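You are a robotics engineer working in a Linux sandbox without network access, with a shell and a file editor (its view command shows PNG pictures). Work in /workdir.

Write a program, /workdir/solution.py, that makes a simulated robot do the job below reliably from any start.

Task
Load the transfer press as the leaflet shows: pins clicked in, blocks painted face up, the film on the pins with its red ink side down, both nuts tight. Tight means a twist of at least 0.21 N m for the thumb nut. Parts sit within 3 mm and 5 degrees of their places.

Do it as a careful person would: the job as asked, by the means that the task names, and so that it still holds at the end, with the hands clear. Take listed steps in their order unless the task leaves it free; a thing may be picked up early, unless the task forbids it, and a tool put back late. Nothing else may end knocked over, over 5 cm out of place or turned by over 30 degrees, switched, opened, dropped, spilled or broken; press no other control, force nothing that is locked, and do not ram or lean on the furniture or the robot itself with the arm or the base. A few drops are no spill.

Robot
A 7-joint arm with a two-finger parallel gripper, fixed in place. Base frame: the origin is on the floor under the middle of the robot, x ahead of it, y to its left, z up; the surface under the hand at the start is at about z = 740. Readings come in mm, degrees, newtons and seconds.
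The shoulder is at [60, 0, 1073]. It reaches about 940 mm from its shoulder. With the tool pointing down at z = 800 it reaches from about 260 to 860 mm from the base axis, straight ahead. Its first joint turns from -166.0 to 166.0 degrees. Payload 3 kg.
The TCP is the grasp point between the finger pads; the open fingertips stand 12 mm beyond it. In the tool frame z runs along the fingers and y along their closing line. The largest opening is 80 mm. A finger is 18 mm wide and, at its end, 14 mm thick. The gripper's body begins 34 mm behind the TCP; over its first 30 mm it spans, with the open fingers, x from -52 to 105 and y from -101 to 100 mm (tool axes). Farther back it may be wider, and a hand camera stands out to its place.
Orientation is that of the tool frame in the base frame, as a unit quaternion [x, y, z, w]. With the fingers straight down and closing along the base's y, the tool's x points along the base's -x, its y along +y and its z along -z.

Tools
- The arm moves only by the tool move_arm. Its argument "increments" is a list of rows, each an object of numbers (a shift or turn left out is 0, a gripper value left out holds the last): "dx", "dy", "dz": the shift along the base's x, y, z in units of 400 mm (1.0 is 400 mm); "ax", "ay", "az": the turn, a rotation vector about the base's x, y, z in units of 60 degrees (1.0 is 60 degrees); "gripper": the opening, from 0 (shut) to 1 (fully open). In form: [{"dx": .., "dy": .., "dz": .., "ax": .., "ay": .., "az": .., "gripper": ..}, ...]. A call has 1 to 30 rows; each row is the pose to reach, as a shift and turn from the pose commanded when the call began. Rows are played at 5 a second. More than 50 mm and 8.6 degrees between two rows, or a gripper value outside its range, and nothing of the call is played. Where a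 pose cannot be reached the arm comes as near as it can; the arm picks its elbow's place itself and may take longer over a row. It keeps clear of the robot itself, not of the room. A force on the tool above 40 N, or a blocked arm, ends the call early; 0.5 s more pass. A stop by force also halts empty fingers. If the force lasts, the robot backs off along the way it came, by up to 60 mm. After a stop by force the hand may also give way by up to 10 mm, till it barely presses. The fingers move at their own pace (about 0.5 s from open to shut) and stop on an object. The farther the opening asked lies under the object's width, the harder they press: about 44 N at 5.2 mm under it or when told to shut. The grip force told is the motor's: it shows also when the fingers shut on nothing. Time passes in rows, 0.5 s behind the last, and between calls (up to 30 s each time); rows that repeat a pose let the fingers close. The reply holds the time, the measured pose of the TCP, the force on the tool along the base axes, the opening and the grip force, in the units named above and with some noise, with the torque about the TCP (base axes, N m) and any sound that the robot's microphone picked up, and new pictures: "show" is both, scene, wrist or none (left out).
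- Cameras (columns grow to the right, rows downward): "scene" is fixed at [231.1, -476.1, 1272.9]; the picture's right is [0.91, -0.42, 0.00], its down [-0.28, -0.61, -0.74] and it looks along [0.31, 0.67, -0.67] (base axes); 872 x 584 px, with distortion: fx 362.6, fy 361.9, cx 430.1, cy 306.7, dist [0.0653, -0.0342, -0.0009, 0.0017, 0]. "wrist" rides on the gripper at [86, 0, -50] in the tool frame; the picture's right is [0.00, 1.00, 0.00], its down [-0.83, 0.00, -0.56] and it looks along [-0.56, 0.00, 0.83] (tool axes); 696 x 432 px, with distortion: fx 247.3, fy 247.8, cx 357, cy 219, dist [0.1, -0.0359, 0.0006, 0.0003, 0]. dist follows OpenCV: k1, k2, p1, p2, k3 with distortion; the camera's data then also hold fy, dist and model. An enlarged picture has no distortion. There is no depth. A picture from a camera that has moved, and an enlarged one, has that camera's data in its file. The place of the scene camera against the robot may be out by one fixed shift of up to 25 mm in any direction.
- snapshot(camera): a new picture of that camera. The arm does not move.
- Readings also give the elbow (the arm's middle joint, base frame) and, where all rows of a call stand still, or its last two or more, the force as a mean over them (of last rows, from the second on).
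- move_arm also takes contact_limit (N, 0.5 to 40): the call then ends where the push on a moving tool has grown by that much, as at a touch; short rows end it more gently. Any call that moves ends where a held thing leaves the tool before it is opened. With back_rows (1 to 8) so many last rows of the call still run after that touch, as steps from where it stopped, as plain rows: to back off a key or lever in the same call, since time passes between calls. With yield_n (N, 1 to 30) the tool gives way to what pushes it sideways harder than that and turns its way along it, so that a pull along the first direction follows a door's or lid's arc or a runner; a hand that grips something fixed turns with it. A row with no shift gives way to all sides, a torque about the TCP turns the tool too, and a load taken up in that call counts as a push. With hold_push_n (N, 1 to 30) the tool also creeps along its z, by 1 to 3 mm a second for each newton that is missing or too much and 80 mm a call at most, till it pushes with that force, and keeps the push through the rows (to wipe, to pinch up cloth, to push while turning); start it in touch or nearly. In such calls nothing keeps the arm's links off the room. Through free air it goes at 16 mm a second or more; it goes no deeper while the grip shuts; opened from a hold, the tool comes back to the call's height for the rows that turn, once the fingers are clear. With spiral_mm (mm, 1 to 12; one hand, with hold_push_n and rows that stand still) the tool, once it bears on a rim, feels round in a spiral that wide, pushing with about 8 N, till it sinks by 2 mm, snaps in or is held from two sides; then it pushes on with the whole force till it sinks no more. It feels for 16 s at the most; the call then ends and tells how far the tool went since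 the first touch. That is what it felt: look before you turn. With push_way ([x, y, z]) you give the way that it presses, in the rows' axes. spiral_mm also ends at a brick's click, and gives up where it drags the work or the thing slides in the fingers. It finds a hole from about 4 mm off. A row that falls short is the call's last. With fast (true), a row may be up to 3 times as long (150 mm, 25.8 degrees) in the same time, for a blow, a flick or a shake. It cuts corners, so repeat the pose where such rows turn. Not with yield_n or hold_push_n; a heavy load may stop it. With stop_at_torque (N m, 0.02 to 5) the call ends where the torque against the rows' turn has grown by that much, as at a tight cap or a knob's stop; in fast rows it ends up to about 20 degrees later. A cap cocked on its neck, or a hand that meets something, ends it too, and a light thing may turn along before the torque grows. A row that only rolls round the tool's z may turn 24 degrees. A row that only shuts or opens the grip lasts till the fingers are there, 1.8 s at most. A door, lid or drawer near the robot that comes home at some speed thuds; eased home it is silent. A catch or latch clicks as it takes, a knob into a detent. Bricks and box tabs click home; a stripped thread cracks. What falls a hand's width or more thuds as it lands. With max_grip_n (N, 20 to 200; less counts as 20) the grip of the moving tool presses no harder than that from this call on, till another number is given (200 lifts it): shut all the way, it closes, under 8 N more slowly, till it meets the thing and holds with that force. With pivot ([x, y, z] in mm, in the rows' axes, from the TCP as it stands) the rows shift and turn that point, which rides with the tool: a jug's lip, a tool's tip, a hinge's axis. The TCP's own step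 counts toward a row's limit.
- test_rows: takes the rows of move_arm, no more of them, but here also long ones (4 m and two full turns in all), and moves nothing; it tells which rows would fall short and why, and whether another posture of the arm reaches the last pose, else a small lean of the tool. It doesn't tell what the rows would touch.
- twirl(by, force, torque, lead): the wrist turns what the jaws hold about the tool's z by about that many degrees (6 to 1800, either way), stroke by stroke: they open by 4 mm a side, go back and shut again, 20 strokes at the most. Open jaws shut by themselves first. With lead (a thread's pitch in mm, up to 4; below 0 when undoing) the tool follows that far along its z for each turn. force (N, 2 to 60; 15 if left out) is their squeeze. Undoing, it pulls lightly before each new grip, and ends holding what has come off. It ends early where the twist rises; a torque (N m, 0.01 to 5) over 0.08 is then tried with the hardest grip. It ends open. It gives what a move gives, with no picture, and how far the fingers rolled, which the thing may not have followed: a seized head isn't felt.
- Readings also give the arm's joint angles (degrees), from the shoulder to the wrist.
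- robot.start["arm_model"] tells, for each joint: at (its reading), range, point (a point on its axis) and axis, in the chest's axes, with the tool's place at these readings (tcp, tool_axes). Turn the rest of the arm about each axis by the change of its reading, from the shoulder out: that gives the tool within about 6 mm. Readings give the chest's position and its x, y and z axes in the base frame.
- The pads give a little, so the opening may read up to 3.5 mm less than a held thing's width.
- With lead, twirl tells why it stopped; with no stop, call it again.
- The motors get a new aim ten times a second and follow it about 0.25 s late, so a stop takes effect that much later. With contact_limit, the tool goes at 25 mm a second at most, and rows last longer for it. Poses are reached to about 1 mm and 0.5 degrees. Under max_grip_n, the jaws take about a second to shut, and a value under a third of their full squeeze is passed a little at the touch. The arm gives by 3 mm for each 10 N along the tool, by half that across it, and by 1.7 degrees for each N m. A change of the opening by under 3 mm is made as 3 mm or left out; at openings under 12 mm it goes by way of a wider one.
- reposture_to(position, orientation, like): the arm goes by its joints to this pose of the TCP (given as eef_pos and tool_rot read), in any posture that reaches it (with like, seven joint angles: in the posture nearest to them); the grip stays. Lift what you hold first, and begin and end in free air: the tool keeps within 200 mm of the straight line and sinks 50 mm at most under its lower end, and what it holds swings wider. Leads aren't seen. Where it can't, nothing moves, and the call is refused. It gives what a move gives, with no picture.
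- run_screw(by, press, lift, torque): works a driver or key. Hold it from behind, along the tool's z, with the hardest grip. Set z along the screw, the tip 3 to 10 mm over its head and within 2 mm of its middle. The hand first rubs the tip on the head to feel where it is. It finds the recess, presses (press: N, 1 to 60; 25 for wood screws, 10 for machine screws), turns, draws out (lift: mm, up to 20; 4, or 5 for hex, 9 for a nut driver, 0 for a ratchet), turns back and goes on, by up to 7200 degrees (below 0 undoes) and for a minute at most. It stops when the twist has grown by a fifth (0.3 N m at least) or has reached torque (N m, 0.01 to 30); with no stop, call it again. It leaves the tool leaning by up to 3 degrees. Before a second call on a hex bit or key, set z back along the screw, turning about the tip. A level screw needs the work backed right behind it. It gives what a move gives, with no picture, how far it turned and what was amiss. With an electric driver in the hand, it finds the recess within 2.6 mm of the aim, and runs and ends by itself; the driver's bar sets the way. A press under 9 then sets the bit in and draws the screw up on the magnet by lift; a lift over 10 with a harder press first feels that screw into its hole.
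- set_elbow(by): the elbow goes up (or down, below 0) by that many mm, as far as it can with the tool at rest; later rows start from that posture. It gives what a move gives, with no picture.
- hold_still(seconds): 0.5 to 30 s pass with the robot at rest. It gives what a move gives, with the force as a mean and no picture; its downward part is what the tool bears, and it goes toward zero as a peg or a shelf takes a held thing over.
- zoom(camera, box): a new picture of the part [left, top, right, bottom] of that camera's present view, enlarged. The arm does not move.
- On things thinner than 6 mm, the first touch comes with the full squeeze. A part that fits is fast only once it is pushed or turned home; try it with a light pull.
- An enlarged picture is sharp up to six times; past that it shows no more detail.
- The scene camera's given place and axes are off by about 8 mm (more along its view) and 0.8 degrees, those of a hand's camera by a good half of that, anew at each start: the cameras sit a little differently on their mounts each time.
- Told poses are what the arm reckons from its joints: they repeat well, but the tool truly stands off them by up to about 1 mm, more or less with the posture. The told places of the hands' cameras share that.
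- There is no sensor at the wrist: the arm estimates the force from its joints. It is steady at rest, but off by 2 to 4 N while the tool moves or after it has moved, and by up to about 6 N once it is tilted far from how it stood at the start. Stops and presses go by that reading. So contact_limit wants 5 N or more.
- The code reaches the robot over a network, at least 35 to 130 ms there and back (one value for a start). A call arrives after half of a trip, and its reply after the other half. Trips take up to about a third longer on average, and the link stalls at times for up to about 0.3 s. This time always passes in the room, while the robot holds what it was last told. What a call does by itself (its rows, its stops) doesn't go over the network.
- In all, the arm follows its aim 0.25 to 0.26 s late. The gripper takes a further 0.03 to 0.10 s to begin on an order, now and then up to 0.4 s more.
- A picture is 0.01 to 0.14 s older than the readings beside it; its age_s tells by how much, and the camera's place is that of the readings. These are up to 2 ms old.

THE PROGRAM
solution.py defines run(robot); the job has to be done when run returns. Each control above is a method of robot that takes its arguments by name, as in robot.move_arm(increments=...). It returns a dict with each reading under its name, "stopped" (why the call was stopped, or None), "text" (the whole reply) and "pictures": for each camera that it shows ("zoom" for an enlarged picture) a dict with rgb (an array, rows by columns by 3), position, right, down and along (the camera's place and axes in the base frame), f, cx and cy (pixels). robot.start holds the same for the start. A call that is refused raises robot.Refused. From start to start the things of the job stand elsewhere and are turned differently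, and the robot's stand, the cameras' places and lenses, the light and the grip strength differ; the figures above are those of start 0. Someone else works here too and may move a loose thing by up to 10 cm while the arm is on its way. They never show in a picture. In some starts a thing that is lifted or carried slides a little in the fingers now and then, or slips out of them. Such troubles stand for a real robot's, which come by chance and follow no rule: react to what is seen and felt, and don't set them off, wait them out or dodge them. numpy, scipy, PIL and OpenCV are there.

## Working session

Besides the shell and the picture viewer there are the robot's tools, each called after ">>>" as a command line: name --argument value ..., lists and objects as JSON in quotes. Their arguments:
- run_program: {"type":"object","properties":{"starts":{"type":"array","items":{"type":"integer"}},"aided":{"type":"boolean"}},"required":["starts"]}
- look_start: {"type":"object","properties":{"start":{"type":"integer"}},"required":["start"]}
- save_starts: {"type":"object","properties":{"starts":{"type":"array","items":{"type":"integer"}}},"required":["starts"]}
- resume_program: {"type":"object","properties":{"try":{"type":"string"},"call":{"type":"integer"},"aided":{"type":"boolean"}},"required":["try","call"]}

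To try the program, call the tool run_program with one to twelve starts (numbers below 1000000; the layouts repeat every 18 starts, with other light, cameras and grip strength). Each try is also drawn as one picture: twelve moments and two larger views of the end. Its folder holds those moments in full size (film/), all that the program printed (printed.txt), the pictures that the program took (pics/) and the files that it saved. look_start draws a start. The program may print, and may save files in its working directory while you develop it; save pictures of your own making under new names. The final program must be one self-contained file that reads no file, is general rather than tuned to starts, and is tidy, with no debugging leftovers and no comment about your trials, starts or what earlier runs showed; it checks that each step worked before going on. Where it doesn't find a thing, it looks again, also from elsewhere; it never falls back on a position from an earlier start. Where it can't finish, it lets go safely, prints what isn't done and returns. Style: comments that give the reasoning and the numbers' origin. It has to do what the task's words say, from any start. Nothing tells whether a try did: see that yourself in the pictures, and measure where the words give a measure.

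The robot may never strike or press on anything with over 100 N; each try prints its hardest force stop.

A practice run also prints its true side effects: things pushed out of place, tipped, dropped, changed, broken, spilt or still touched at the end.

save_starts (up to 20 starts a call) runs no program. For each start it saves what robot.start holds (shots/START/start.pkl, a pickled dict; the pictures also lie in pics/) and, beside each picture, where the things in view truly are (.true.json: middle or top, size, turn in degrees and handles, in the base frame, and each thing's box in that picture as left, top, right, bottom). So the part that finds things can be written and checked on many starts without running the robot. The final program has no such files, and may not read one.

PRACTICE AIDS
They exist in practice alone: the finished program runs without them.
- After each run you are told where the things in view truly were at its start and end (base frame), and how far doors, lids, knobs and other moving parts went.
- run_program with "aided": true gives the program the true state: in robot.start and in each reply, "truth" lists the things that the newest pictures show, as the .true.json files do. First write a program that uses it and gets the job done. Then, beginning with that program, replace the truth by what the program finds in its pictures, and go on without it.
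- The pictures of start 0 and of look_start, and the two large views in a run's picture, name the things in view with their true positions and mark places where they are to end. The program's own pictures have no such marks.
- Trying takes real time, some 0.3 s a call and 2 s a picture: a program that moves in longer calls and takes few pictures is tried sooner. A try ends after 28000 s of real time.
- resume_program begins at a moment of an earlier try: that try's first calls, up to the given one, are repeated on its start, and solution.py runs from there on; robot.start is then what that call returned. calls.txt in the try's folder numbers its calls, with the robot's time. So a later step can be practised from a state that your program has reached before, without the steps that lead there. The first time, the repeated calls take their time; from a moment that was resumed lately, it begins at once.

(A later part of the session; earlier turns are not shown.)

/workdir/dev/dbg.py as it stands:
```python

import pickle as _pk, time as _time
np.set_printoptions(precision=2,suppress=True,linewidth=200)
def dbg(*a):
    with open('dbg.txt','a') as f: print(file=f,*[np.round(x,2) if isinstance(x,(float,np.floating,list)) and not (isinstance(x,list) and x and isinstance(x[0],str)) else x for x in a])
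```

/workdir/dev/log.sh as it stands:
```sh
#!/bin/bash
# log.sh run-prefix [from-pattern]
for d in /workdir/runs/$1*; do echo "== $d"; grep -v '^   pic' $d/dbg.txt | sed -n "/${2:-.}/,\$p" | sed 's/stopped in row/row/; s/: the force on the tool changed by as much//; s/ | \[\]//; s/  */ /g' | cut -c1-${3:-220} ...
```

>>> resume_program --try "019_start1" --call 237 --aided true

```text
start 1: the program ran to its end; ended at 867 s after 144 calls; force stops 0; side effects: none; picture: runs/021_start1/film.png
truly, at the start (base frame, mm): white painting block middle [502.0, 427.0, 749.0], turned -14.0 degrees; yellow painting block middle [397.0, 460.0, 749.0], turned -5.0 degrees; blue painting block middle [222.0, 405.0, 749.0], turned -3.0 degrees; pressure collar middle [16.0, 463.0, 761.0], turned -140.0 degrees; pressure collar middle [62.0, 438.0, 761.0], turned 163.0 degrees; mounted film middle [48.0, 603.0, 823.0], turned 0.0 degrees; press platen middle [622.0, 665.0, 761.0], turned 74.0 degrees; register pin middle [-48.0, 418.0, 747.0], turned 15.0 degrees; thumb nut middle [172.0, 483.0, 748.0], turned -68.0 degrees; register pin middle [-63.0, 489.0, 747.0], turned -124.0 degrees; thumb nut middle [294.0, 426.0, 748.0], turned 154.0 degrees; fittings board middle [73.0, 478.0, 748.0], turned 0.0 degrees; film holder middle [48.0, 600.0, 756.0], turned 0.0 degrees; transfer press middle [320.0, 584.0, 789.0], turned 0.0 degrees; leaflet middle [320.0, 752.0, 873.0], turned 0.0 degrees
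truly, at the end (base frame, mm): pressure collar middle [200.0, 572.0, 820.0], turned -161.0 degrees; pressure collar middle [439.0, 573.0, 842.0], turned -109.0 degrees; mounted film middle [322.0, 568.0, 807.0], turned 1.0 degrees; press platen middle [319.0, 572.0, 829.0], turned 0.0 degrees; register pin middle [270.0, 627.0, 789.0], turned -94.0 degrees; thumb nut middle [201.0, 572.0, 834.0], turned 87.0 degrees; register pin middle [370.0, 628.0, 789.0], turned -77.0 degrees; thumb nut middle [418.0, 565.0, 845.0], turned 157.0 degrees; transfer press middle [320.0, 584.0, 789.0], turned 0.0 degrees; leaflet middle [320.0, 752.0, 873.0], turned 0.0 degrees; brown mailer left inner wall middle [724.0, 517.0, 741.0], turned to -0.0 degrees (shut 90.0, open 0.0); brown mailer left wall top middle [755.0, 517.0, 741.0], turned to -0.0 degrees (shut 90.0, open 0.0); brown mailer left outer wall middle [788.0, 517.0, 741.0], turned to -0.0 degrees (shut 90.0, open 0.0); brown mailer left back ear middle [798.0, 596.0, 741.0], turned to 0.0 degrees (shut 90.0, open 0.0); fittings board middle [73.0, 478.0, 748.0], turned 0.0 degrees; brown mailer left lid wing middle [807.0, 677.0, 741.0], turned to 0.0 degrees (shut 90.0, open 0.0)
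truly, parts that move: brown mailer left inner wall turns from 90 (shut) to 0 (open) degrees: -0 at the start, -0 to -0 on the way, -0 at the end; brown mailer left wall top turns from 90 (shut) to 0 (open) degrees: -0 at the start, -0 to -0 on the way, -0 at the end; brown mailer left back ear turns from 90 (shut) to 0 (open) degrees: 0 at the start, 0 to 0 on the way, 0 at the end; brown mailer left lid wing turns from 90 (shut) to 0 (open) degrees: 0 at the start, 0 to 0 on the way, 0 at the end; brown mailer left outer wall turns from 90 (shut) to 0 (open) degrees: -0 at the start, -0 to -0 on the way, -0 at the end
```

```bash
cd /workdir; dev/log.sh 021 "examine collar0" 700
```

```text
== /workdir/runs/021_start1
examine collar0 0.87 [-303.82 -120.06 21.05 -0.1 -0. -0. 1. ]
pick collar0 [-303.82 -120.06 21.05 -0.1 -0. -0. 1. ] tool [-303.82 -120.06 30.35 -40.09 0. 0. -1. ] cost 0.0 open 35.0
confirm collar0 0.85 -0.0 [-0.18 -0.58 0.08]
 lower t429 tcp [-304.17 -120.47 29.97] F [ 0.4 -0.1 0.3] w 34.9 g 0.0 stop 
 grip t430 tcp [-303.77 -120.57 30.17] F [-0.8 0.7 0.7] w 22.7 g 39.3 stop 
 lift t432 tcp [-304.27 -120.57 45.27] F [ 0.5 0.8 -0.7] w 22.7 g 39.2 stop 
held collar0 0.71 1 [-0.02 -2.21 -0. ] [-0.63 -0.02 -0.14]
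press seen 0.65 [-0.04 0.23 0.05]
 lower t448 tcp [-119.19 -10.26 92.38] F [ 0.3 -1.2 0.7] w 22.7 g 38.8 stop row 22 
left 1.12
examine collar1 0.87 [-258.02 -145.46 21.04 -0.09 -0. -0. 1. ]
pick collar1 [-258.02 -145.46 21.04 -0.09 -0. -0. 1. ] tool [-258.02 -145.46 30.34 -50.09 0. 0. -1. ] cost 0.0 open 35.0
confirm collar1 0.86 -0.0 [-0.14 -0.15 0.01]
 lower t464 tcp [-257.81 -145.64 29.77] F [-1.1 -0.8 0.6] w 34.6 g 0.1 stop 
 grip t465 tcp [-257.71 -145.64 29.87] F [-1.1 -0.7 0.5] w 23.1 g 39.8 stop 
 lift t467 tcp [-258.01 -145.34 44.87] F [-0.8 -1.3 -1.5] w 23.1 g 38.7 stop 
held collar1 0.74 1 [ 0.01 2.06 -0. ] [-0.15 0. 0.43]
press seen 0.68 [-0.05 0.04 0. ]
 lower t484 tcp [119.1 -11.34 92.08] F [ 0.1 -1. 1.5] w 23.1 g 38.5 stop row 21 
left 0.44
CHECKPOINT collars call 81
examine nut0 0.86 [-148.83 -101.11 7.93 -0.09 -0. -0. 1. ]
pick nut0 [-148.83 -101.11 7.93 -0.09 -0. -0. 1. ] tool [-148.83 -101.11 16.13 9.91 0.25 0.04 -0.97] cost 5.0 open 42.2
confirm nut0 0.93 0.0 [-0.12 -0.33 -0.08]
 lower t508 tcp [-148.74 -101.51 16.27] F [-1.5 -0.3 0.3] w 42.0 g 0.1 stop 
 grip t509 tcp [-148.74 -101.41 16.27] F [-1.5 -0.5 0.3] w 30.7 g 38.1 stop 
 lift t510 tcp [-148.54 -101.81 30.87] F [-0.2 -0.8 -1.1] w 30.7 g 39.2 stop 
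held nut0 0.91 1 [0.12 0.16 0.03] [-0.44 0.08 0.04]
press seen 0.25 [-0.02 -0.02 -0. ]
 lower t524 tcp [-118.7 -11.37 111.68] F [-0.5 -0.1 0.6] w 30.7 g 39.0 stop row 13 
left -3.39
 twirl t588 tcp [-119.59 -10.16 108.08] F [-0.9 -0.7 -1.8] w 47.5 g 0.1 stop | ['fingers rolled: 1040.0', 'strokes: 7']
 twirl t650 tcp [-119.89 -10.36 104.58] F [-0.9 -0.4 0. ] w 48.5 g 0.1 stop | ['fingers rolled: 900.0', 'strokes: 6']
 twirl t724 tcp [-119.99 -10.66 102.08] F [-0.4 -0.4 -0.6] w 49.1 g 0.1 stop the twist at the wrist rose to the torque asked for | ['fingers rolled: 712.0', 'strokes: 7', 'stopped: the twist at the wrist rose to the torque asked for']
examine nut1 0.82 [ -26.23 -157.98 7.9 -0.08 -0. -0. 1. ]
pick nut1 [ -26.23 -157.98 7.9 -0.08 -0. -0. 1. ] tool [ -26.23 -157.98 14.2 -70.09 0. 0. -1. ] cost 0.0 open 42.2
confirm nut1 0.89 0.0 [-0.37 0.41 -0.04]
 lower t743 tcp [ -25.92 -157.71 13.77] F [-0.1 0.6 -0.1] w 42.0 g 0.0 stop 
 grip t744 tcp [ -25.92 -157.81 13.87] F [-0.2 0.4 0.2] w 30.7 g 38.5 stop 
 lift t746 tcp [ -26.12 -157.91 29.27] F [ 0.2 -0.3 -0.2] w 30.7 g 39.3 stop 
held nut1 0.88 1 [ 0.04 0.11 -0. ] [-0.12 0.01 0.17]
press seen 0.34 [-0.15 -0.01 -0. ]
 lower t758 tcp [119. -11.24 121.28] F [0.5 0.1 1.4] w 30.7 g 38.9 stop row 3 a
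left 8.7
 twirl t822 tcp [118.91 -9.44 128.58] F [-0.7 -0.1 0.1] w 47.9 g 0.0 stop | ['fingers rolled: 1070.0', 'strokes: 7']
 twirl t865 tcp [120.11 -8.24 132.88] F [-0.4 0.1 -1. ] w 0.2 g 0.1 stop the grip shut on nothing | ['fingers rolled: 360.0', 'strokes: 3', 'stopped: the grip shut on nothing']
```

```bash
cd /workdir; ls; wc -l src/*.py dev/*; cat dev/build.sh; cat src/10_geometry.py src/20_vision.py
```

```text
dev
pics
runs
shots
solution.py
src
start0
  213 src/10_geometry.py
  219 src/20_vision.py
   87 src/30_models.py
  178 src/40_arm.py
   69 src/50_bench.py
   93 src/55_parts.py
  151 src/60_cell.py
   71 src/70_grips.py
  212 src/80_handling.py
   77 src/90_job.py
   22 dev/aided.py
   46 dev/base0.py
    3 dev/build.sh
   12 dev/data.py
    5 dev/dbg.py
   31 dev/exp.py
   25 dev/geofit.py
   12 dev/layouts.py
   17 dev/load.py
    3 dev/log.sh
   13 dev/main_collect.py
   10 dev/main_exp.py
   18 dev/main_parts.py
    6 dev/main_r.py
   12 dev/mont.py
    2 dev/presses.pkl
 1607 total
#!/bin/bash
# build.sh [main.py]: development build with debug output
cd /workdir; cat src/*.py dev/dbg.py $@ > solution.py; python3 -m py_compile solution.py && rm -rf __pycache__
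import collections
import itertools

import cv2
import numpy as np
from scipy.optimize import least_squares
from scipy.spatial.transform import Rotation

# ---------------------------------------------------------------------------------------------
# Poses are 4 x 4 matrices. Lengths are in mm and angles in degrees throughout.
# ---------------------------------------------------------------------------------------------

X, Y, Z = np.eye(3)


def pose(rot=np.eye(3), at=(0, 0, 0)):
    out = np.eye(4)
    out[:3, :3], out[:3, 3] = rot, at
    return out


def shift(x=0.0, y=0.0, z=0.0):
    return pose(at=(x, y, z))


def turn(axis, angle):
    return pose(cv2.Rodrigues(np.radians(angle) * np.asarray(axis, float))[0])


def twist(v):
    """The pose of three shifts and a rotation vector."""
    return pose(cv2.Rodrigues(np.radians(np.asarray(v[3:], float)))[0], v[:3])


def untwist(t):
    return np.r_[t[:3, 3], Rotation.from_matrix(t[:3, :3]).as_rotvec(degrees=True)]


def inv(t):
    return pose(t[:3, :3].T, -t[:3, :3].T @ t[:3, 3])


def apply(t, points):
    return np.asarray(points, float) @ t[:3, :3].T + t[:3, 3]


def unit(v):
    v = np.asarray(v, float)
    return v / np.maximum(np.linalg.norm(v, axis=-1, keepdims=True), 1e-9)


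def angle_between(a, b):
    return np.degrees(np.arccos(np.clip(unit(a) @ unit(b), -1, 1)))


def heading(v):
    return np.degrees(np.arctan2(v[1], v[0]))


def distance(a, b):
    return np.linalg.norm(a[:3, 3] - b[:3, 3])


def about(point, motion):
    """The turn `motion`, made about `point` instead of the origin."""
    return shift(*point) @ motion @ shift(*-np.asarray(point, float))


def swing(a, b):
    """The smallest turn that takes direction a to direction b."""
    axis = np.cross(a, b)
    if np.linalg.norm(axis) < 1e-6:
        axis = np.cross(a, (0.6, 0.8, 0.01))
    return turn(unit(axis), angle_between(a, b))


def between(a, b, part):
    """The pose `part` of the way from a to b: a straight line and a turn about one axis."""
    spin = Rotation.from_matrix(b[:3, :3] @ a[:3, :3].T).as_rotvec(degrees=True)
    return pose(twist(np.r_[0, 0, 0, spin * part])[:3, :3] @ a[:3, :3],
                a[:3, 3] + part * (b[:3, 3] - a[:3, 3]))


def steps_between(a, b, mm, degrees):
    gap = untwist(inv(a) @ b)
    return max(1, int(np.ceil(max(np.linalg.norm(gap[:3]) / mm, np.linalg.norm(gap[3:]) / degrees))))


def cut(way, mm, degrees):
    """The poses after the first along a way, in steps of at most that size."""
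    return [between(a, b, (i + 1) / n) for a, b in zip(way, way[1:])
            for n in [steps_between(a, b, mm, degrees)] for i in range(n)]


class Solids:
    """Boxes and cylinders (round about their own z), each a pose and three half sizes."""

    def __init__(self, items=()):
        items = list(items)
        self.poses = np.array([i[0] for i in items], float).reshape(-1, 4, 4)
        self.halves = np.array([i[1] for i in items], float).reshape(-1, 3)
        self.round = np.array([i[2] for i in items], bool)

    def __iter__(self):
        return zip(self.poses, self.halves, self.round)

    def __add__(self, other):
        return Solids([*self, *other])

    def moved(self, t):
        return Solids(zip(t @ self.poses, self.halves, self.round))

    def extent(self, axes):
        """How far each solid reaches from its middle along the given axes (solid, axis, 3)."""
        local = np.abs(axes @ self.poses[:, :3, :3]) * self.halves[:, None]
        across = np.where(self.round[:, None], np.hypot(local[..., 0], local[..., 1]),
                          local[..., 0] + local[..., 1])
        return across + local[..., 2]

    def gaps(self, other):
        """Clearance from each of these solids to the nearest of `other`, by separating axes.

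        It is never more than the true distance, and below zero where two solids overlap."""
        mine, theirs = len(self.round), len(other.round)
        a = np.broadcast_to(self.poses[:, None, :3, :3].swapaxes(2, 3), (mine, theirs, 3, 3))
        b = np.broadcast_to(other.poses[None, :, :3, :3].swapaxes(2, 3), (mine, theirs, 3, 3))
        offset = other.poses[None, :, :3, 3] - self.poses[:, None, :3, 3]
        crossed = np.cross(a[:, :, :, None], b[:, :, None]).reshape(mine, theirs, 9, 3)
        radial = [offset - (offset * m[:, :, 2]).sum(-1, keepdims=True) * m[:, :, 2] for m in (a, b)]
        axes = unit(np.concatenate([a, b, crossed, np.stack(radial, 2)], 2))
        gap = np.abs((axes * offset[:, :, None]).sum(-1))
        gap -= self.extent(axes.reshape(mine, -1, 3)).reshape(gap.shape)
        gap -= other.extent(axes.swapaxes(0, 1).reshape(theirs, -1, 3)).reshape(theirs, mine, -1).swapaxes(0, 1)
        gap[np.linalg.norm(axes, axis=-1) < 0.5] = -1e3
        return gap.max(2).min(1)

    def hide(self, points, eye, shrink=0.15):
        """Which points are hidden from the eye. Solids shrink a little to spare their own edges."""
        hidden = np.zeros(len(points), bool)
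        for t, half, is_round in self:
            start = apply(inv(t), points)
            ray = apply(inv(t), eye) - start
            ray[np.abs(ray) < 1e-9] = 1e-9
            half = half - shrink
            first, second = (-half - start) / ray, (half - start) / ray
            enter = np.maximum(np.minimum(first, second).max(1), 0)
            leave = np.minimum(np.maximum(first, second).min(1), 1)
            if is_round:
                speed = (ray[:, :2] ** 2).sum(1)
                nearest = -(start[:, :2] * ray[:, :2]).sum(1) / speed
                inside = nearest ** 2 - ((start[:, :2] ** 2).sum(1) - half[0] ** 2) / speed
                chord = np.sqrt(np.maximum(inside, 0))
                enter, leave = np.maximum(enter, nearest - chord), np.minimum(leave, nearest + chord)
            hidden |= leave > enter
        return hidden


def box(x, y, z):
    """A box from its three ranges."""
    ranges = np.sort(np.array([x, y, z], float), axis=1)
    return shift(*ranges.mean(1)), (ranges[:, 1] - ranges[:, 0]) / 2, False


def rod(radius, z, x=0.0, y=0.0):
    return shift(x, y, np.mean(z)), np.array([radius, radius, abs(z[1] - z[0]) / 2]), True


def line(a, b, spacing):
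    """Samples along an edge, as rows of a point and the edge's direction there."""
    a, b = np.array(a, float), np.array(b, float)
    count = max(2, int(np.linalg.norm(b - a) / spacing))
    parts = (np.arange(count)[:, None] + 0.5) / count
    return np.c_[a + parts * (b - a), np.tile(unit(b - a), (count, 1))]


def rectangle(x, y, z, spacing):
    corners = [(x[0], y[0], z), (x[1], y[0], z), (x[1], y[1], z), (x[0], y[1], z)]
    return np.vstack([line(corners[i - 1], corners[i], spacing) for i in range(4)])


def cage(x, y, z, spacing):
    """The twelve edges of a box."""
    posts = [line((i, j, z[0]), (i, j, z[1]), spacing) for i in x for j in y]
    return np.vstack([rectangle(x, y, z[0], spacing), rectangle(x, y, z[1], spacing), *posts])


def ring(radius, z, count, x=0.0, y=0.0):
    a = np.linspace(0, 2 * np.pi, count, endpoint=False)
    c, s = np.cos(a), np.sin(a)
    return np.c_[x + radius * c, y + radius * s, z + 0 * a, -s, c, 0 * a]


class Shape:
    """A rigid thing: its solids, its sharp edges, and the rods whose flanks show as outlines."""

    def __init__(self, solids, edges=(), flanks=(), spacing=1.0):
        self.solids = Solids(solids)
        self.edges = np.vstack(edges) if len(edges) else np.zeros((0, 6))
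        self.flanks, self.spacing = flanks, spacing

    def outline(self, at, eye, blockers=Solids()):
        """The edge samples that the eye sees of this thing at pose `at`, in the thing's frame."""
        local_eye = apply(inv(at), eye)
        rows = [self.edges]
        for t, half, _ in self.flanks:
            towards = local_eye - t[:3, 3]
            spread = np.degrees(np.arccos(min(1.0, half[0] / max(np.hypot(*towards[:2]), 1e-6))))
            for side in (-1, 1):
                foot = t[:3, 3] + half[0] * turn(Z, heading(towards) + side * spread)[:3, 0]
                rows.append(line(foot - half[2] * Z, foot + half[2] * Z, self.spacing))
        rows = np.vstack(rows)
        rows = rows[~self.solids.hide(rows[:, :3], local_eye)]
        return rows[~blockers.hide(apply(at, rows[:, :3]), eye)]


# ---------------------------------------------------------------------------------------------
# Seeing. Things are found by matching the edges of their models, which no light changes;
# colour only says where to look and which thing it is.
# ---------------------------------------------------------------------------------------------

def sample(image, uv):
    flat = np.asarray(uv, np.float32).reshape(-1, uv.shape[-2] if uv.ndim > 2 else 1, 2)
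    out = cv2.remap(image, flat, None, cv2.INTER_LINEAR, borderMode=cv2.BORDER_REPLICATE)
    return out.reshape(uv.shape[:-1] + image.shape[2:])


class View:
    """A picture with its camera. `correction` takes the told camera pose to the true one."""

    def __init__(self, picture, correction=np.eye(4), blockers=Solids()):
        axes = np.c_[picture["right"], picture["down"], picture["along"]]
        self.told = pose(Rotation.from_matrix(axes).as_matrix(), picture["position"])
        self.camera = self.told @ correction
        self.focal = np.array([picture["f"], picture.get("fy", picture["f"])])
        self.centre = np.array([picture["cx"], picture["cy"]]) - 0.5
        self.dist = np.asarray(picture.get("dist", np.zeros(5)), float)
        self.image = cv2.GaussianBlur(np.asarray(picture["rgb"], np.float32), (0, 0), 0.8)
        self.size = np.array(self.image.shape[1::-1])
        self.blockers = blockers

    @property
    def eye(self):
        return self.camera[:3, 3]

    def pixels(self, local):
        """Pixels of points in the camera's frame; far outside the picture if they are behind it."""
        x, y = np.moveaxis(local[..., :2] / np.maximum(local[..., 2:], 1e-3), -1, 0)
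        k1, k2, p1, p2, _ = self.dist
        # The lens polynomial folds back beyond the picture's corners, so it is held there.
        r2 = np.minimum(x * x + y * y, 2.6)
        gain = 1 + k1 * r2 + k2 * r2 * r2
        bent = np.stack([x * gain + 2 * p1 * x * y + p2 * (r2 + 2 * x * x),
                         y * gain + 2 * p2 * x * y + p1 * (r2 + 2 * y * y)], -1)
        return np.clip(bent * self.focal + self.centre, -1e4, 1e4)

    def project(self, points):
        return self.pixels(apply(inv(self.camera), points))

    def inside(self, uv, margin=2):
        return ((uv >= margin) & (uv <= self.size - 1 - margin)).all(-1)

    def sees(self, points):
        return self.inside(self.project(points)) & ~self.blockers.hide(points, self.eye)

    def colours(self, points):
        points = np.asarray(points, float)
        return sample(self.image, self.project(points[self.sees(points)])[:, None])[:, 0]

    def scale(self, point):
        """Pixels per mm at a point."""
        return self.focal[0] / max(apply(inv(self.camera), point)[2], 1.0)

    def plan(self, frame, half, mm):
        """The picture laid onto the x-y plane of `frame`, +-half wide, and where it is valid."""
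        xs, ys = (np.arange(-int(h / mm), int(h / mm) + 1) * mm for h in half)
        grid = np.stack([*np.meshgrid(xs, ys), np.zeros((len(ys), len(xs)))], -1)
        uv = self.project(apply(frame, grid))
        coarser = self.scale(frame[:3, 3]) * mm
        image = cv2.GaussianBlur(self.image, (0, 0), min(coarser, 8) / 2.5) if coarser > 1.5 else self.image
        return sample(image, uv), self.inside(uv)


# A step in colour of a twentieth of the brightness per pixel counts as half an edge.
HALF_EDGE = 0.05
DIRECTIONS = 12


def edge_maps(image, valid):
    """For each direction, how clearly an edge with that normal passes by each pixel (0 to 1)."""
    dx, dy = (cv2.Sobel(image, cv2.CV_32F, *order, scale=1 / 8) for order in ((1, 0), (0, 1)))
    xx, xy, yy = (dx * dx).mean(2), (dx * dy).mean(2), (dy * dy).mean(2)
    level = cv2.GaussianBlur(image.mean(2), (0, 0), 2) + 25
    valid = cv2.erode(valid.astype(np.uint8), np.ones((3, 3), np.uint8))
    maps = []
    for a in np.arange(DIRECTIONS) * np.pi / DIRECTIONS:
        across = np.cos(a) ** 2 * xx + np.sin(2 * a) * xy + np.sin(a) ** 2 * yy
        along = np.maximum(xx + yy - across, 0)
        step = np.maximum(np.sqrt(np.maximum(across, 0)) - 1.5 * np.sqrt(along), 0) / level
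        maps.append(cv2.GaussianBlur((valid * step / (step + HALF_EDGE)).astype(np.float32), (0, 0), 0.7))
    return maps


def search(view, shape, guesses, reach, mm, keep=3, blockers=Solids()):
    """Slide each guessed pose over +-reach, level, and return those that match edges best."""
    middle = np.mean([g[:3, 3] for g in guesses], 0)
    outlines = []
    for guess in guesses:
        rows = shape.outline(guess, view.eye, blockers)
        rows = rows[::max(1, len(rows) // 120)]
        outlines.append([apply(guess, rows[:, :3]), apply(guess, rows[:, :3] + 0.2 * rows[:, 3:])])
    middle[2] = np.median(np.concatenate([o[0][:, 2] for o in outlines]))

    def flat(points):
        rays = points - view.eye
        return ((view.eye + rays * ((middle[2] - view.eye[2]) / rays[:, 2:]))[:, :2] - middle[:2]) / mm

    outlines = [[flat(p) for p in o] for o in outlines]
    span = int(reach / mm)
    half = span + int(min(max(np.abs(o[0]).max(initial=0) for o in outlines), 400)) + 2
    maps = edge_maps(*view.plan(shift(*middle), (half * mm + 1e-6,) * 2, mm))
    found = []
    for guess, (points, ahead) in zip(guesses, outlines):
        normals = np.arctan2(*(ahead - points).T[::-1]) + np.pi / 2
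        bins = np.round(normals / np.pi * DIRECTIONS).astype(int) % DIRECTIONS
        total = np.zeros((2 * span + 1,) * 2, np.float32)
        for (u, v), k in zip(np.round(points).astype(int) + half - span, bins):
            if 0 <= min(u, v) and max(u, v) <= 2 * (half - span):
                total += maps[k][v:v + 2 * span + 1, u:u + 2 * span + 1]
        _, best, _, (u, v) = cv2.minMaxLoc(total)
        found.append((best / max(len(points), 1), shift((u - span) * mm, (v - span) * mm) @ guess))
    return [f[1] for f in sorted(found, key=lambda f: -f[0])[:keep]]


def seek_edges(view, points, tangents, reach):
    """Look across each model edge, +-reach pixels, for the picture's edge.

    Returns the pixel found, the edge's normal there, and how clear the edge is (0 to 1)."""
    uv = view.project(points)
    along = unit(view.project(points + 0.2 * tangents) - uv)
    normal = along[:, ::-1] * (1, -1)
    offsets = np.arange(-np.ceil(reach) - 2, np.ceil(reach) + 2.1, 0.5)
    strips = [sample(view.image, (uv + side * along)[:, None] + offsets[:, None] * normal[:, None])
              for side in (-2, 0, 2)]
    profile = sum(strips) / 3
    level = cv2.blur(profile.mean(2), (9, 1))[:, 2:-2] + 25
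    step = np.sqrt(((profile[:, 4:] - profile[:, :-4]) ** 2).mean(2)) / 2
    sideways = np.sqrt(((strips[2] - strips[0])[:, 2:-2] ** 2).mean(2)) / 4
    offsets = offsets[2:-2]
    clear = np.maximum(step - sideways, 0) / level
    clear = clear / (clear + HALF_EDGE / 2)
    peak = (step[:, 1:-1] >= step[:, :-2]) & (step[:, 1:-1] > step[:, 2:])
    merit = clear[:, 1:-1] * peak * np.exp(-(offsets[1:-1] / reach) ** 2)
    rows, k = np.arange(len(uv)), merit.argmax(1) + 1
    before, top, after = step[rows, k - 1], step[rows, k], step[rows, k + 1]
    offset = offsets[k] + 0.25 * np.clip((after - before) / np.maximum(2 * top - before - after, 1e-6), -1, 1)
    return uv + offset[:, None] * normal, normal, clear[rows, k] * (merit.max(1) > 0)


def visible_edges(view, shape, at, blockers):
    rows = shape.outline(at, view.eye, blockers + view.blockers)
    return rows[view.inside(view.project(apply(at, rows[:, :3])), 4)]


def adjust(views, shape, model, freedom, reach, blockers=Solids(), rounds=7):
    """Find the parameters that lay a shape's edges onto those in the pictures.

    model(x) gives the thing's pose and each view's camera pose. `freedom` is how far each
    parameter may be expected to stray from zero; `reach` is the first search width in mm.
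    Returns the parameters and their standard errors."""
    freedom = np.asarray(freedom, float)
    free = np.flatnonzero(freedom)
    x, error = np.zeros(len(freedom)), freedom.copy()
    for k in range(rounds):
        at, cameras = model(x)
        matches = []
        for i, (view, camera) in enumerate(zip(views, cameras)):
            view.camera = camera
            rows = visible_edges(view, shape, at, blockers)
            if len(rows):
                width = np.clip(reach * view.scale(at[:3, 3]) * 0.6 ** k, 1.5, 40)
                found = seek_edges(view, apply(at, rows[:, :3]), rows[:, 3:] @ at[:3, :3].T, width)
                matches.append((i, rows[:, :3], *found, np.full(len(rows), width)))
        if not matches:
            break

        def misses(values):
            at, cameras = model(values)
            return np.concatenate([((views[i].pixels(apply(inv(cameras[i]) @ at, points)) - uv) * normal).sum(1)
                                   for i, points, uv, normal, _, _ in matches])

        clear, width = (np.concatenate([m[j] for m in matches]) for j in (4, 5))
        miss = misses(x)
        slopes = np.stack([(misses(x + 0.01 * np.eye(len(x))[j]) - miss) / 0.01 for j in free], 1)
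        move = np.zeros(len(free))
        for tighten in (0.7, 0.5, 0.35):
            # Neighbouring samples share their errors, so each is trusted to two pixels only.
            weight = clear ** 2 / (1 + ((miss + slopes @ move) / (tighten * width)) ** 2) ** 2 / 4
            normal_matrix = slopes.T @ (slopes * weight[:, None]) + np.diag(freedom[free] ** -2)
            move = -np.linalg.solve(normal_matrix, slopes.T @ (weight * miss) + x[free] / freedom[free] ** 2)
        x[free] += move
        error[free] = np.sqrt(np.diag(np.linalg.inv(normal_matrix)))
    for view, camera in zip(views, model(x)[1]):
        view.camera = camera
    return x, error


def support(views, shape, at, blockers=Solids()):
    """The share of a thing's visible edges that the pictures bear out, within 1.5 pixels or 0.4 mm."""
    marks = []
    for view in views:
        rows = visible_edges(view, shape, at, blockers)
        if len(rows):
            points = apply(at, rows[:, :3])
            slack = max(1.5, 0.4 * view.scale(at[:3, 3]))
            uv, _, clear = seek_edges(view, points, rows[:, 3:] @ at[:3, :3].T, 1.3 * slack)
            miss = np.linalg.norm(uv - view.project(points), axis=1)
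            marks.append(np.clip(2 * clear - 0.3, 0, 1) * np.exp(-(miss / slack) ** 4))
    marks = np.concatenate(marks) if marks else np.zeros(0)
    # A handful of samples proves nothing, hence the extra count below the line.
    return marks.sum() / (len(marks) + 5)


def fit(views, shape, guess, freedom, reach=2.0, blockers=Solids(), axes=None):
    """Refine a pose; returns it with its support. `freedom` is given in `axes` (default: level)."""
    frame = pose(np.eye(3) if axes is None else axes[:3, :3], guess[:3, 3])
    cameras = [view.camera for view in views]

    def model(x):
        return frame @ twist(x) @ inv(frame) @ guess, cameras

    at = model(adjust(views, shape, model, freedom, reach, blockers)[0])[0]
    return at, support(views, shape, at, blockers)
```

```bash
cd /workdir; cat src/00*.py src/30_models.py src/40_arm.py
```

```text
# ---------------------------------------------------------------------------------------------
# The things of the job, as measured in enlarged pictures. The press frame has its origin on the
# bench under the middle of the press, x along it to the right, y towards the leaflet, z up.
# ---------------------------------------------------------------------------------------------

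BENCH_Z = 740.0
BED = 40.0                                   # top of the press
POCKET_X = {"white": -66.0, "yellow": 0.0, "blue": 66.0}     # the order in the leaflet's step 3
POCKET_Y = -11.0
PIN_HOLES = [(-50.0, 44.0), (50.0, 44.0)]
STUDS = [(-119.0, -11.0), (119.0, -11.0)]
STUD_TOP = 98.5


def make_press():
    solids = [box((-135, 135), (-59, 59), (0, BED))]
    edges = [rectangle((-135, 135), (-59, 59), BED, 5)]
    for x in POCKET_X.values():
        outer_x, outer_y = (x - 26.2, x + 26.2), (POCKET_Y - 38.7, POCKET_Y + 38.7)
        # The rim's outer top edge, and the foot of the chamfer inside it.
        edges += [rectangle(outer_x, outer_y, 46.2, 4),
                  rectangle((x - 23.3, x + 23.3), (POCKET_Y - 35.9, POCKET_Y + 35.9), 44.3, 4)]
        for s in (-1, 1):
            solids += [box((x + s * 24.5, x + s * 26.2), outer_y, (BED, 46.2)),
                       box(outer_x, (POCKET_Y + s * 37, POCKET_Y + s * 38.7), (BED, 46.2))]
    edges += [ring(4.3, BED, 20, *hole) for hole in PIN_HOLES]
    edges += [ring(2.95, STUD_TOP, 16, *stud) for stud in STUDS]
    solids += [rod(3.95, (BED, STUD_TOP - 1.5), *stud) for stud in STUDS]
    return Shape(solids, edges, [rod(3.9, (46, STUD_TOP - 3), *stud) for stud in STUDS], 2.5)


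PRESS = make_press()

# The leaflet leans back at 58 degrees right behind the press; the wall is behind that.
ROOM = Solids([(shift(0, 72, 4) @ turn(X, 58) @ shift(0, 155, -20), (212, 157, 20), False),
               box((-210, 210), (72, 266), (0, 5)),
               box((-400, 1500), (-215, 265), (-40, 0)),
               box((-1500, 1500), (265, 400), (-700, 1500))])

# A pin's z runs from the thick peg to the thin one; its origin is the middle of the body.
PIN = Shape([rod(7, (-9, 9)), rod(4, (-18.7, -9)), rod(3, (9, 17.7)), rod(2.75, (-20, -9)), rod(1.8, (9, 19))],
            [ring(7, -9, 32), ring(7, 9, 32), ring(2.75, -20, 14), ring(1.8, 19, 10)],
            [rod(7, (-9, 9)), rod(4, (-18, -9)), rod(3, (9, 17))], 0.8)
# The others have their origin in the middle of their height. The nut's boss is towards -z.
COLLAR = Shape([rod(12, (-5, 5))], [ring(r, z, n) for z in (-4.8, 4.8) for r, n in ((11.9, 48), (4.5, 24))],
               [rod(12, (-4, 4))])
NUT = Shape([rod(15.6, (-3.2, 8)), rod(9, (-8, -3.2))],
            [ring(15.6, 8, 56), ring(15.6, -3.2, 56), ring(9, -8, 28), ring(4.25, 8, 24), ring(4.25, -8, 24)],
            [rod(16, (-2, 6))])
BLOCK = Shape([box((-22.4, 22.4), (-34.9, 34.9), (-9, 9))], [cage((-22.4, 22.4), (-34.9, 34.9), (-8.5, 9), 2.5)])
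PLATEN = Shape([box((-134, 134), (-41, 41), (-21, -3.5)), box((-34.5, 34.5), (-10, 10), (-3.5, 21))],
               [rectangle((-134, 134), (-40.8, 40.8), -3.5, 5), cage((-34.5, 34.5), (-10, 10), (-3.5, 19), 3),
                ring(4.7, -3.5, 24, -119), ring(4.7, -3.5, 24, 119)])
BOARD = Shape([box((-80, 80), (-60, 60), (-8, 8))], [rectangle((-80, 80), (-60, 60), 8, 4)])
HOLDER = Shape([box((-106, 106), (-35, 35), (-16, -6)), box((-106, 106), (-7, 7), (-6, 16))],
               [rectangle((-106, 106), (-35, 35), -6, 4), rectangle((-106, 106), (-7, 7), 16, 4)])
# The film lies in its x-y plane with the holes towards +y and the red side towards -z.
FILM_HOLE_Y = 60.0
FILM = Shape([box((-100, 100), (-73, 73), (-1, 1))],
             [edges for z in (-1, 1) for edges in (
                 rectangle((-100.2, 100.2), (-73, 73), z, 6), rectangle((-98, 98), (-70.6, -35), z, 3),
                 rectangle((-92, 92), (-32.7, 43), z, 6))])


# ---------------------------------------------------------------------------------------------
# The hand, in the tool frame (outlined from the fixed camera), and its camera.
# ---------------------------------------------------------------------------------------------

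MOUNT = pose(np.array([[0, -0.8267, -0.5626], [1, 0, 0], [0, -0.5626, 0.8267]]), (86.2, 0, -50.7))
MOUNT[:3, :3] = Rotation.from_matrix(MOUNT[:3, :3]).as_matrix()
DOWN = pose(np.diag([-1.0, 1, -1]))          # fingers down, the camera on the side of -x
TIP = 12.8                                   # how far the fingertips stand beyond the TCP
PALM = Solids([box((-22, 22), (-103, 103), (-60, -34)), box((-30, 30), (-104, 104), (-132, -60)),
               box((-52, -30), (-18, 18), (-87, -47)),
               (MOUNT @ shift(0, 0, -13), (15, 13, 13), False), box((30, 85), (-6, 6), (-103, -68)),
               rod(46, (-215, -112)), box((-42, 42), (-92, 0), (-160, -118))])


def fingers(opening):
    """Each finger is a pad 14 mm thick and a shank that stands out to 26 mm."""
    inner = opening / 2
    return Solids(part for s in (-1, 1) for part in (
        box((-9, 9), (s * inner, s * (inner + 14)), (-10, TIP)),
        box((-10, 10), (s * (inner + 4), s * (inner + 20)), (-20, -10)),
        box((-11, 11), (s * (inner + 8), s * (inner + 27)), (-37, -20))))


# ---------------------------------------------------------------------------------------------
# The arm.
# ---------------------------------------------------------------------------------------------

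class Trouble(Exception):
    """A step did not go as it should; it may be tried again."""


class Kinematics:
    """The arm's joints, for telling beforehand what it reaches and where its wrist will be."""

    # The robot's own column and the plate that it stands on (base frame).
    BODY = Solids([rod(95, (BENCH_Z, 1130), 60), box((-190, 180), (-130, 225), (690, BENCH_Z))])

    def __init__(self, start):
        model = start["arm_model"]
        chest = np.array(start["chest position"])
        self.at, self.range = np.array(model["at"]), np.array(model["range"])
        self.points, self.axes = np.array(model["point"]) + chest, unit(model["axis"])
        self.tool = pose(np.array(model["tool_axes"]).T, model["tcp"] + chest)

    def forward(self, joints):
        """The tool's pose, and a point on each joint's axis with that axis."""
        t, points, axes = np.eye(4), np.empty((7, 3)), np.empty((7, 3))
        for i, change in enumerate(np.radians(joints - self.at)):
            points[i], axes[i] = t[:3, :3] @ self.points[i] + t[:3, 3], t[:3, :3] @ self.axes[i]
            rot = cv2.Rodrigues(change * self.axes[i])[0]
            t = t @ pose(rot, self.points[i] - rot @ self.points[i])
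        return t @ self.tool, points, axes

    def solve(self, target, joints):
        """Damped least squares from the given joints, 6 degrees inside the limits; or None."""
        low, high = self.range[:, 0] + 6, self.range[:, 1] - 6
        joints = np.clip(joints, low, high)
        for k in range(40):
            tool, points, axes = self.forward(joints)
            # 300 mm weigh as much as one radian.
            miss = np.r_[(target[:3, 3] - tool[:3, 3]) / 300,
                         Rotation.from_matrix(target[:3, :3] @ tool[:3, :3].T).as_rotvec()]
            if np.abs(miss).max() < 2e-3 and k > 2:
                return joints
            slopes = np.vstack([np.cross(axes, tool[:3, 3] - points).T / 300, axes.T])
            miss *= min(1, 0.5 / np.linalg.norm(miss))
            # The spare freedom keeps the elbow up and the joints off their limits.
            wish = np.clip(low + 20 - joints, 0, None) - np.clip(joints - high + 20, 0, None)
            wish[2] -= 0.5 * joints[2]
            wish = np.radians(wish) * 0.3 * (k < 20)
            for _ in range(2):
                move = wish + slopes.T @ np.linalg.solve(slopes @ slopes.T + 1e-3 * np.eye(6), miss - slopes @ wish)
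                stuck = ((joints <= low) & (move < 0)) | ((joints >= high) & (move > 0))
                if not stuck.any():
                    break
                slopes, wish = slopes * ~stuck, wish * ~stuck
            joints = np.clip(joints + np.degrees(move), low, high)
        return None

    def may_reach(self, target):
        """A quick test: the last joint's housing, 210 mm behind the TCP, is within 800 mm."""
        return np.linalg.norm(target[:3, 3] - 210 * target[:3, 2] - self.points[0]) < 800

    def natural(self, target):
        """Joints for a pose in the plain elbow-up posture, with the wrist rolled to suit; or None."""
        if not self.may_reach(target):
            return None
        wrist = target[:3, 3] - 210 * target[:3, 2]
        swivel = heading(wrist - self.points[0])
        roll = swivel - heading((swing(target[:3, 2], -Z) @ target)[:3, 0]) + 180
        middle = self.range[6].mean()
        roll = (roll - middle + 180) % 360 - 180 + middle
        return self.solve(target, np.array([swivel, 15, 0, 110, 0, 55, roll]))

    def links(self, joints):
        """The wrist's housing and the forearm."""
        _, points, axes = self.forward(joints)
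        forearm = unit(points[3] - points[4])
        return Solids([(shift(*points[4]) @ swing(Z, axes[5]), (55, 55, 85), True),
                       (shift(*points[4] + 190 * forearm) @ swing(Z, forearm), (75, 75, 150), True)])

    def ease(self, joints):
        """Degrees from the nearest joint limit."""
        return min((joints - self.range[:, 0]).min(), (self.range[:, 1] - joints).min())


class Arm:
    """Moves and pictures. Rows are laid out from the measured pose, so errors never add up."""

    def __init__(self, robot):
        self.robot = robot
        self.kinematics = Kinematics(robot.start)
        self.correction = np.eye(4)
        self.note(robot.start)

    def note(self, reply):
        self.tool = pose(Rotation.from_quat(reply["tool_rot"]).as_matrix(), reply["eef_pos"])
        self.joints = np.array(reply["joint angles"])
        self.width, self.force = reply["width"], np.array(reply["force"])
        return reply

    def rows(self, poses, opening=None):
        rows = []
        for t in poses:
            spin = Rotation.from_matrix(t[:3, :3] @ self.tool[:3, :3].T).as_rotvec(degrees=True)
            values = np.r_[(t[:3, 3] - self.tool[:3, 3]) / 400, spin / 60]
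            rows.append(dict(zip(("dx", "dy", "dz", "ax", "ay", "az"), values.tolist())))
            if opening is not None:
                rows[-1]["gripper"] = float(np.clip(opening / 80, 0, 1))
        return rows

    def follow(self, waypoints, mm=40, degrees=7.5, opening=None, **options):
        """Go through the waypoints in rows of at most that size. Returns the last reply."""
        poses = cut([self.tool, *waypoints], mm, degrees)
        while poses:
            # A call holds 30 rows, and its turn has to stay under half a circle.
            count = min(30, int(170 / degrees))
            poses[:1] = cut([self.tool, poses[0]], 48, 8.3)
            part, poses = poses[:count], poses[count:]
            reply = self.note(self.robot.move_arm(increments=self.rows(part, opening), **options))
            if reply["stopped"]:
                break
        return reply

    def go(self, waypoints, **options):
        """A move through free air: any stop, or falling short, is trouble."""
        reply = self.follow(waypoints, **options)
        # Rows count from the commanded pose, which after a push lies deeper than the hand was.
        if not reply["stopped"] and 3 < distance(self.tool, waypoints[-1]) < 20:
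            reply = self.follow(waypoints[-1:], mm=10)
        miss = untwist(inv(self.tool) @ waypoints[-1])
        if reply["stopped"] or np.linalg.norm(miss[:3]) > 5 or np.linalg.norm(miss[3:]) > 3:
            raise Trouble(f"a move ended early ({reply['stopped'] or 'out of reach'})")

    def push(self, force, rows=6, **options):
        """Bear straight down with that force for so many rows."""
        return self.note(self.robot.move_arm(increments=self.rows([self.tool] * rows), hold_push_n=force,
                                             push_way=[0, 0, -1], **options))

    def relieve(self):
        """Stop bearing down, or the hand would jump ahead when the fingers open."""
        for _ in range(3):
            if self.force[2] < 3.5:
                break
            # The arm gives by about 0.4 mm for each newton.
            self.follow([shift(z=0.35 * self.force[2]) @ self.tool] * 2, mm=5)

    def settle(self, target):
        """Come to a pose more exactly than the 1 mm and 0.5 degrees of a single move."""
        for _ in range(4):
            miss = untwist(inv(self.tool) @ target)
            if np.linalg.norm(miss[:3]) < 0.3 and np.linalg.norm(miss[3:]) < 0.15:
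                break
            self.go([target, target], mm=15, degrees=4)

    def grip(self, opening, **options):
        return self.note(self.robot.move_arm(increments=self.rows([self.tool] * 2, opening), **options))

    def view(self, picture):
        tool = View(picture).told @ inv(MOUNT)
        view = View(picture, self.correction, (fingers(self.width + 1) + fingers(self.width - 1)).moved(tool))
        view.tool = tool
        return view

    def snapshot(self):
        return self.view(self.robot.snapshot(camera="wrist")["pictures"]["wrist"])

    def zoom(self, points):
        """An enlarged picture that takes in the given points, as far as the camera sees them."""
        # A picture is older than the readings, so the arm has to have come to rest.
        self.note(self.robot.hold_still(seconds=0.5))
        lens = View(self.robot.start["pictures"]["wrist"])
        lens.camera = self.tool @ MOUNT @ self.correction
        uv = np.clip(lens.project(points), 0, lens.size)
        # Pictures are sharp up to six times.
        half = np.maximum((uv.max(0) - uv.min(0)) / 2, lens.size / 12)
        middle = np.clip((uv.max(0) + uv.min(0)) / 2, half, lens.size - half)
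        reply = self.robot.zoom(camera="wrist", box=[int(v) for v in (*middle - half, *middle + half)])
        return self.view(reply["pictures"]["zoom"])cat: 'src/00*.py': No such file or directory
```

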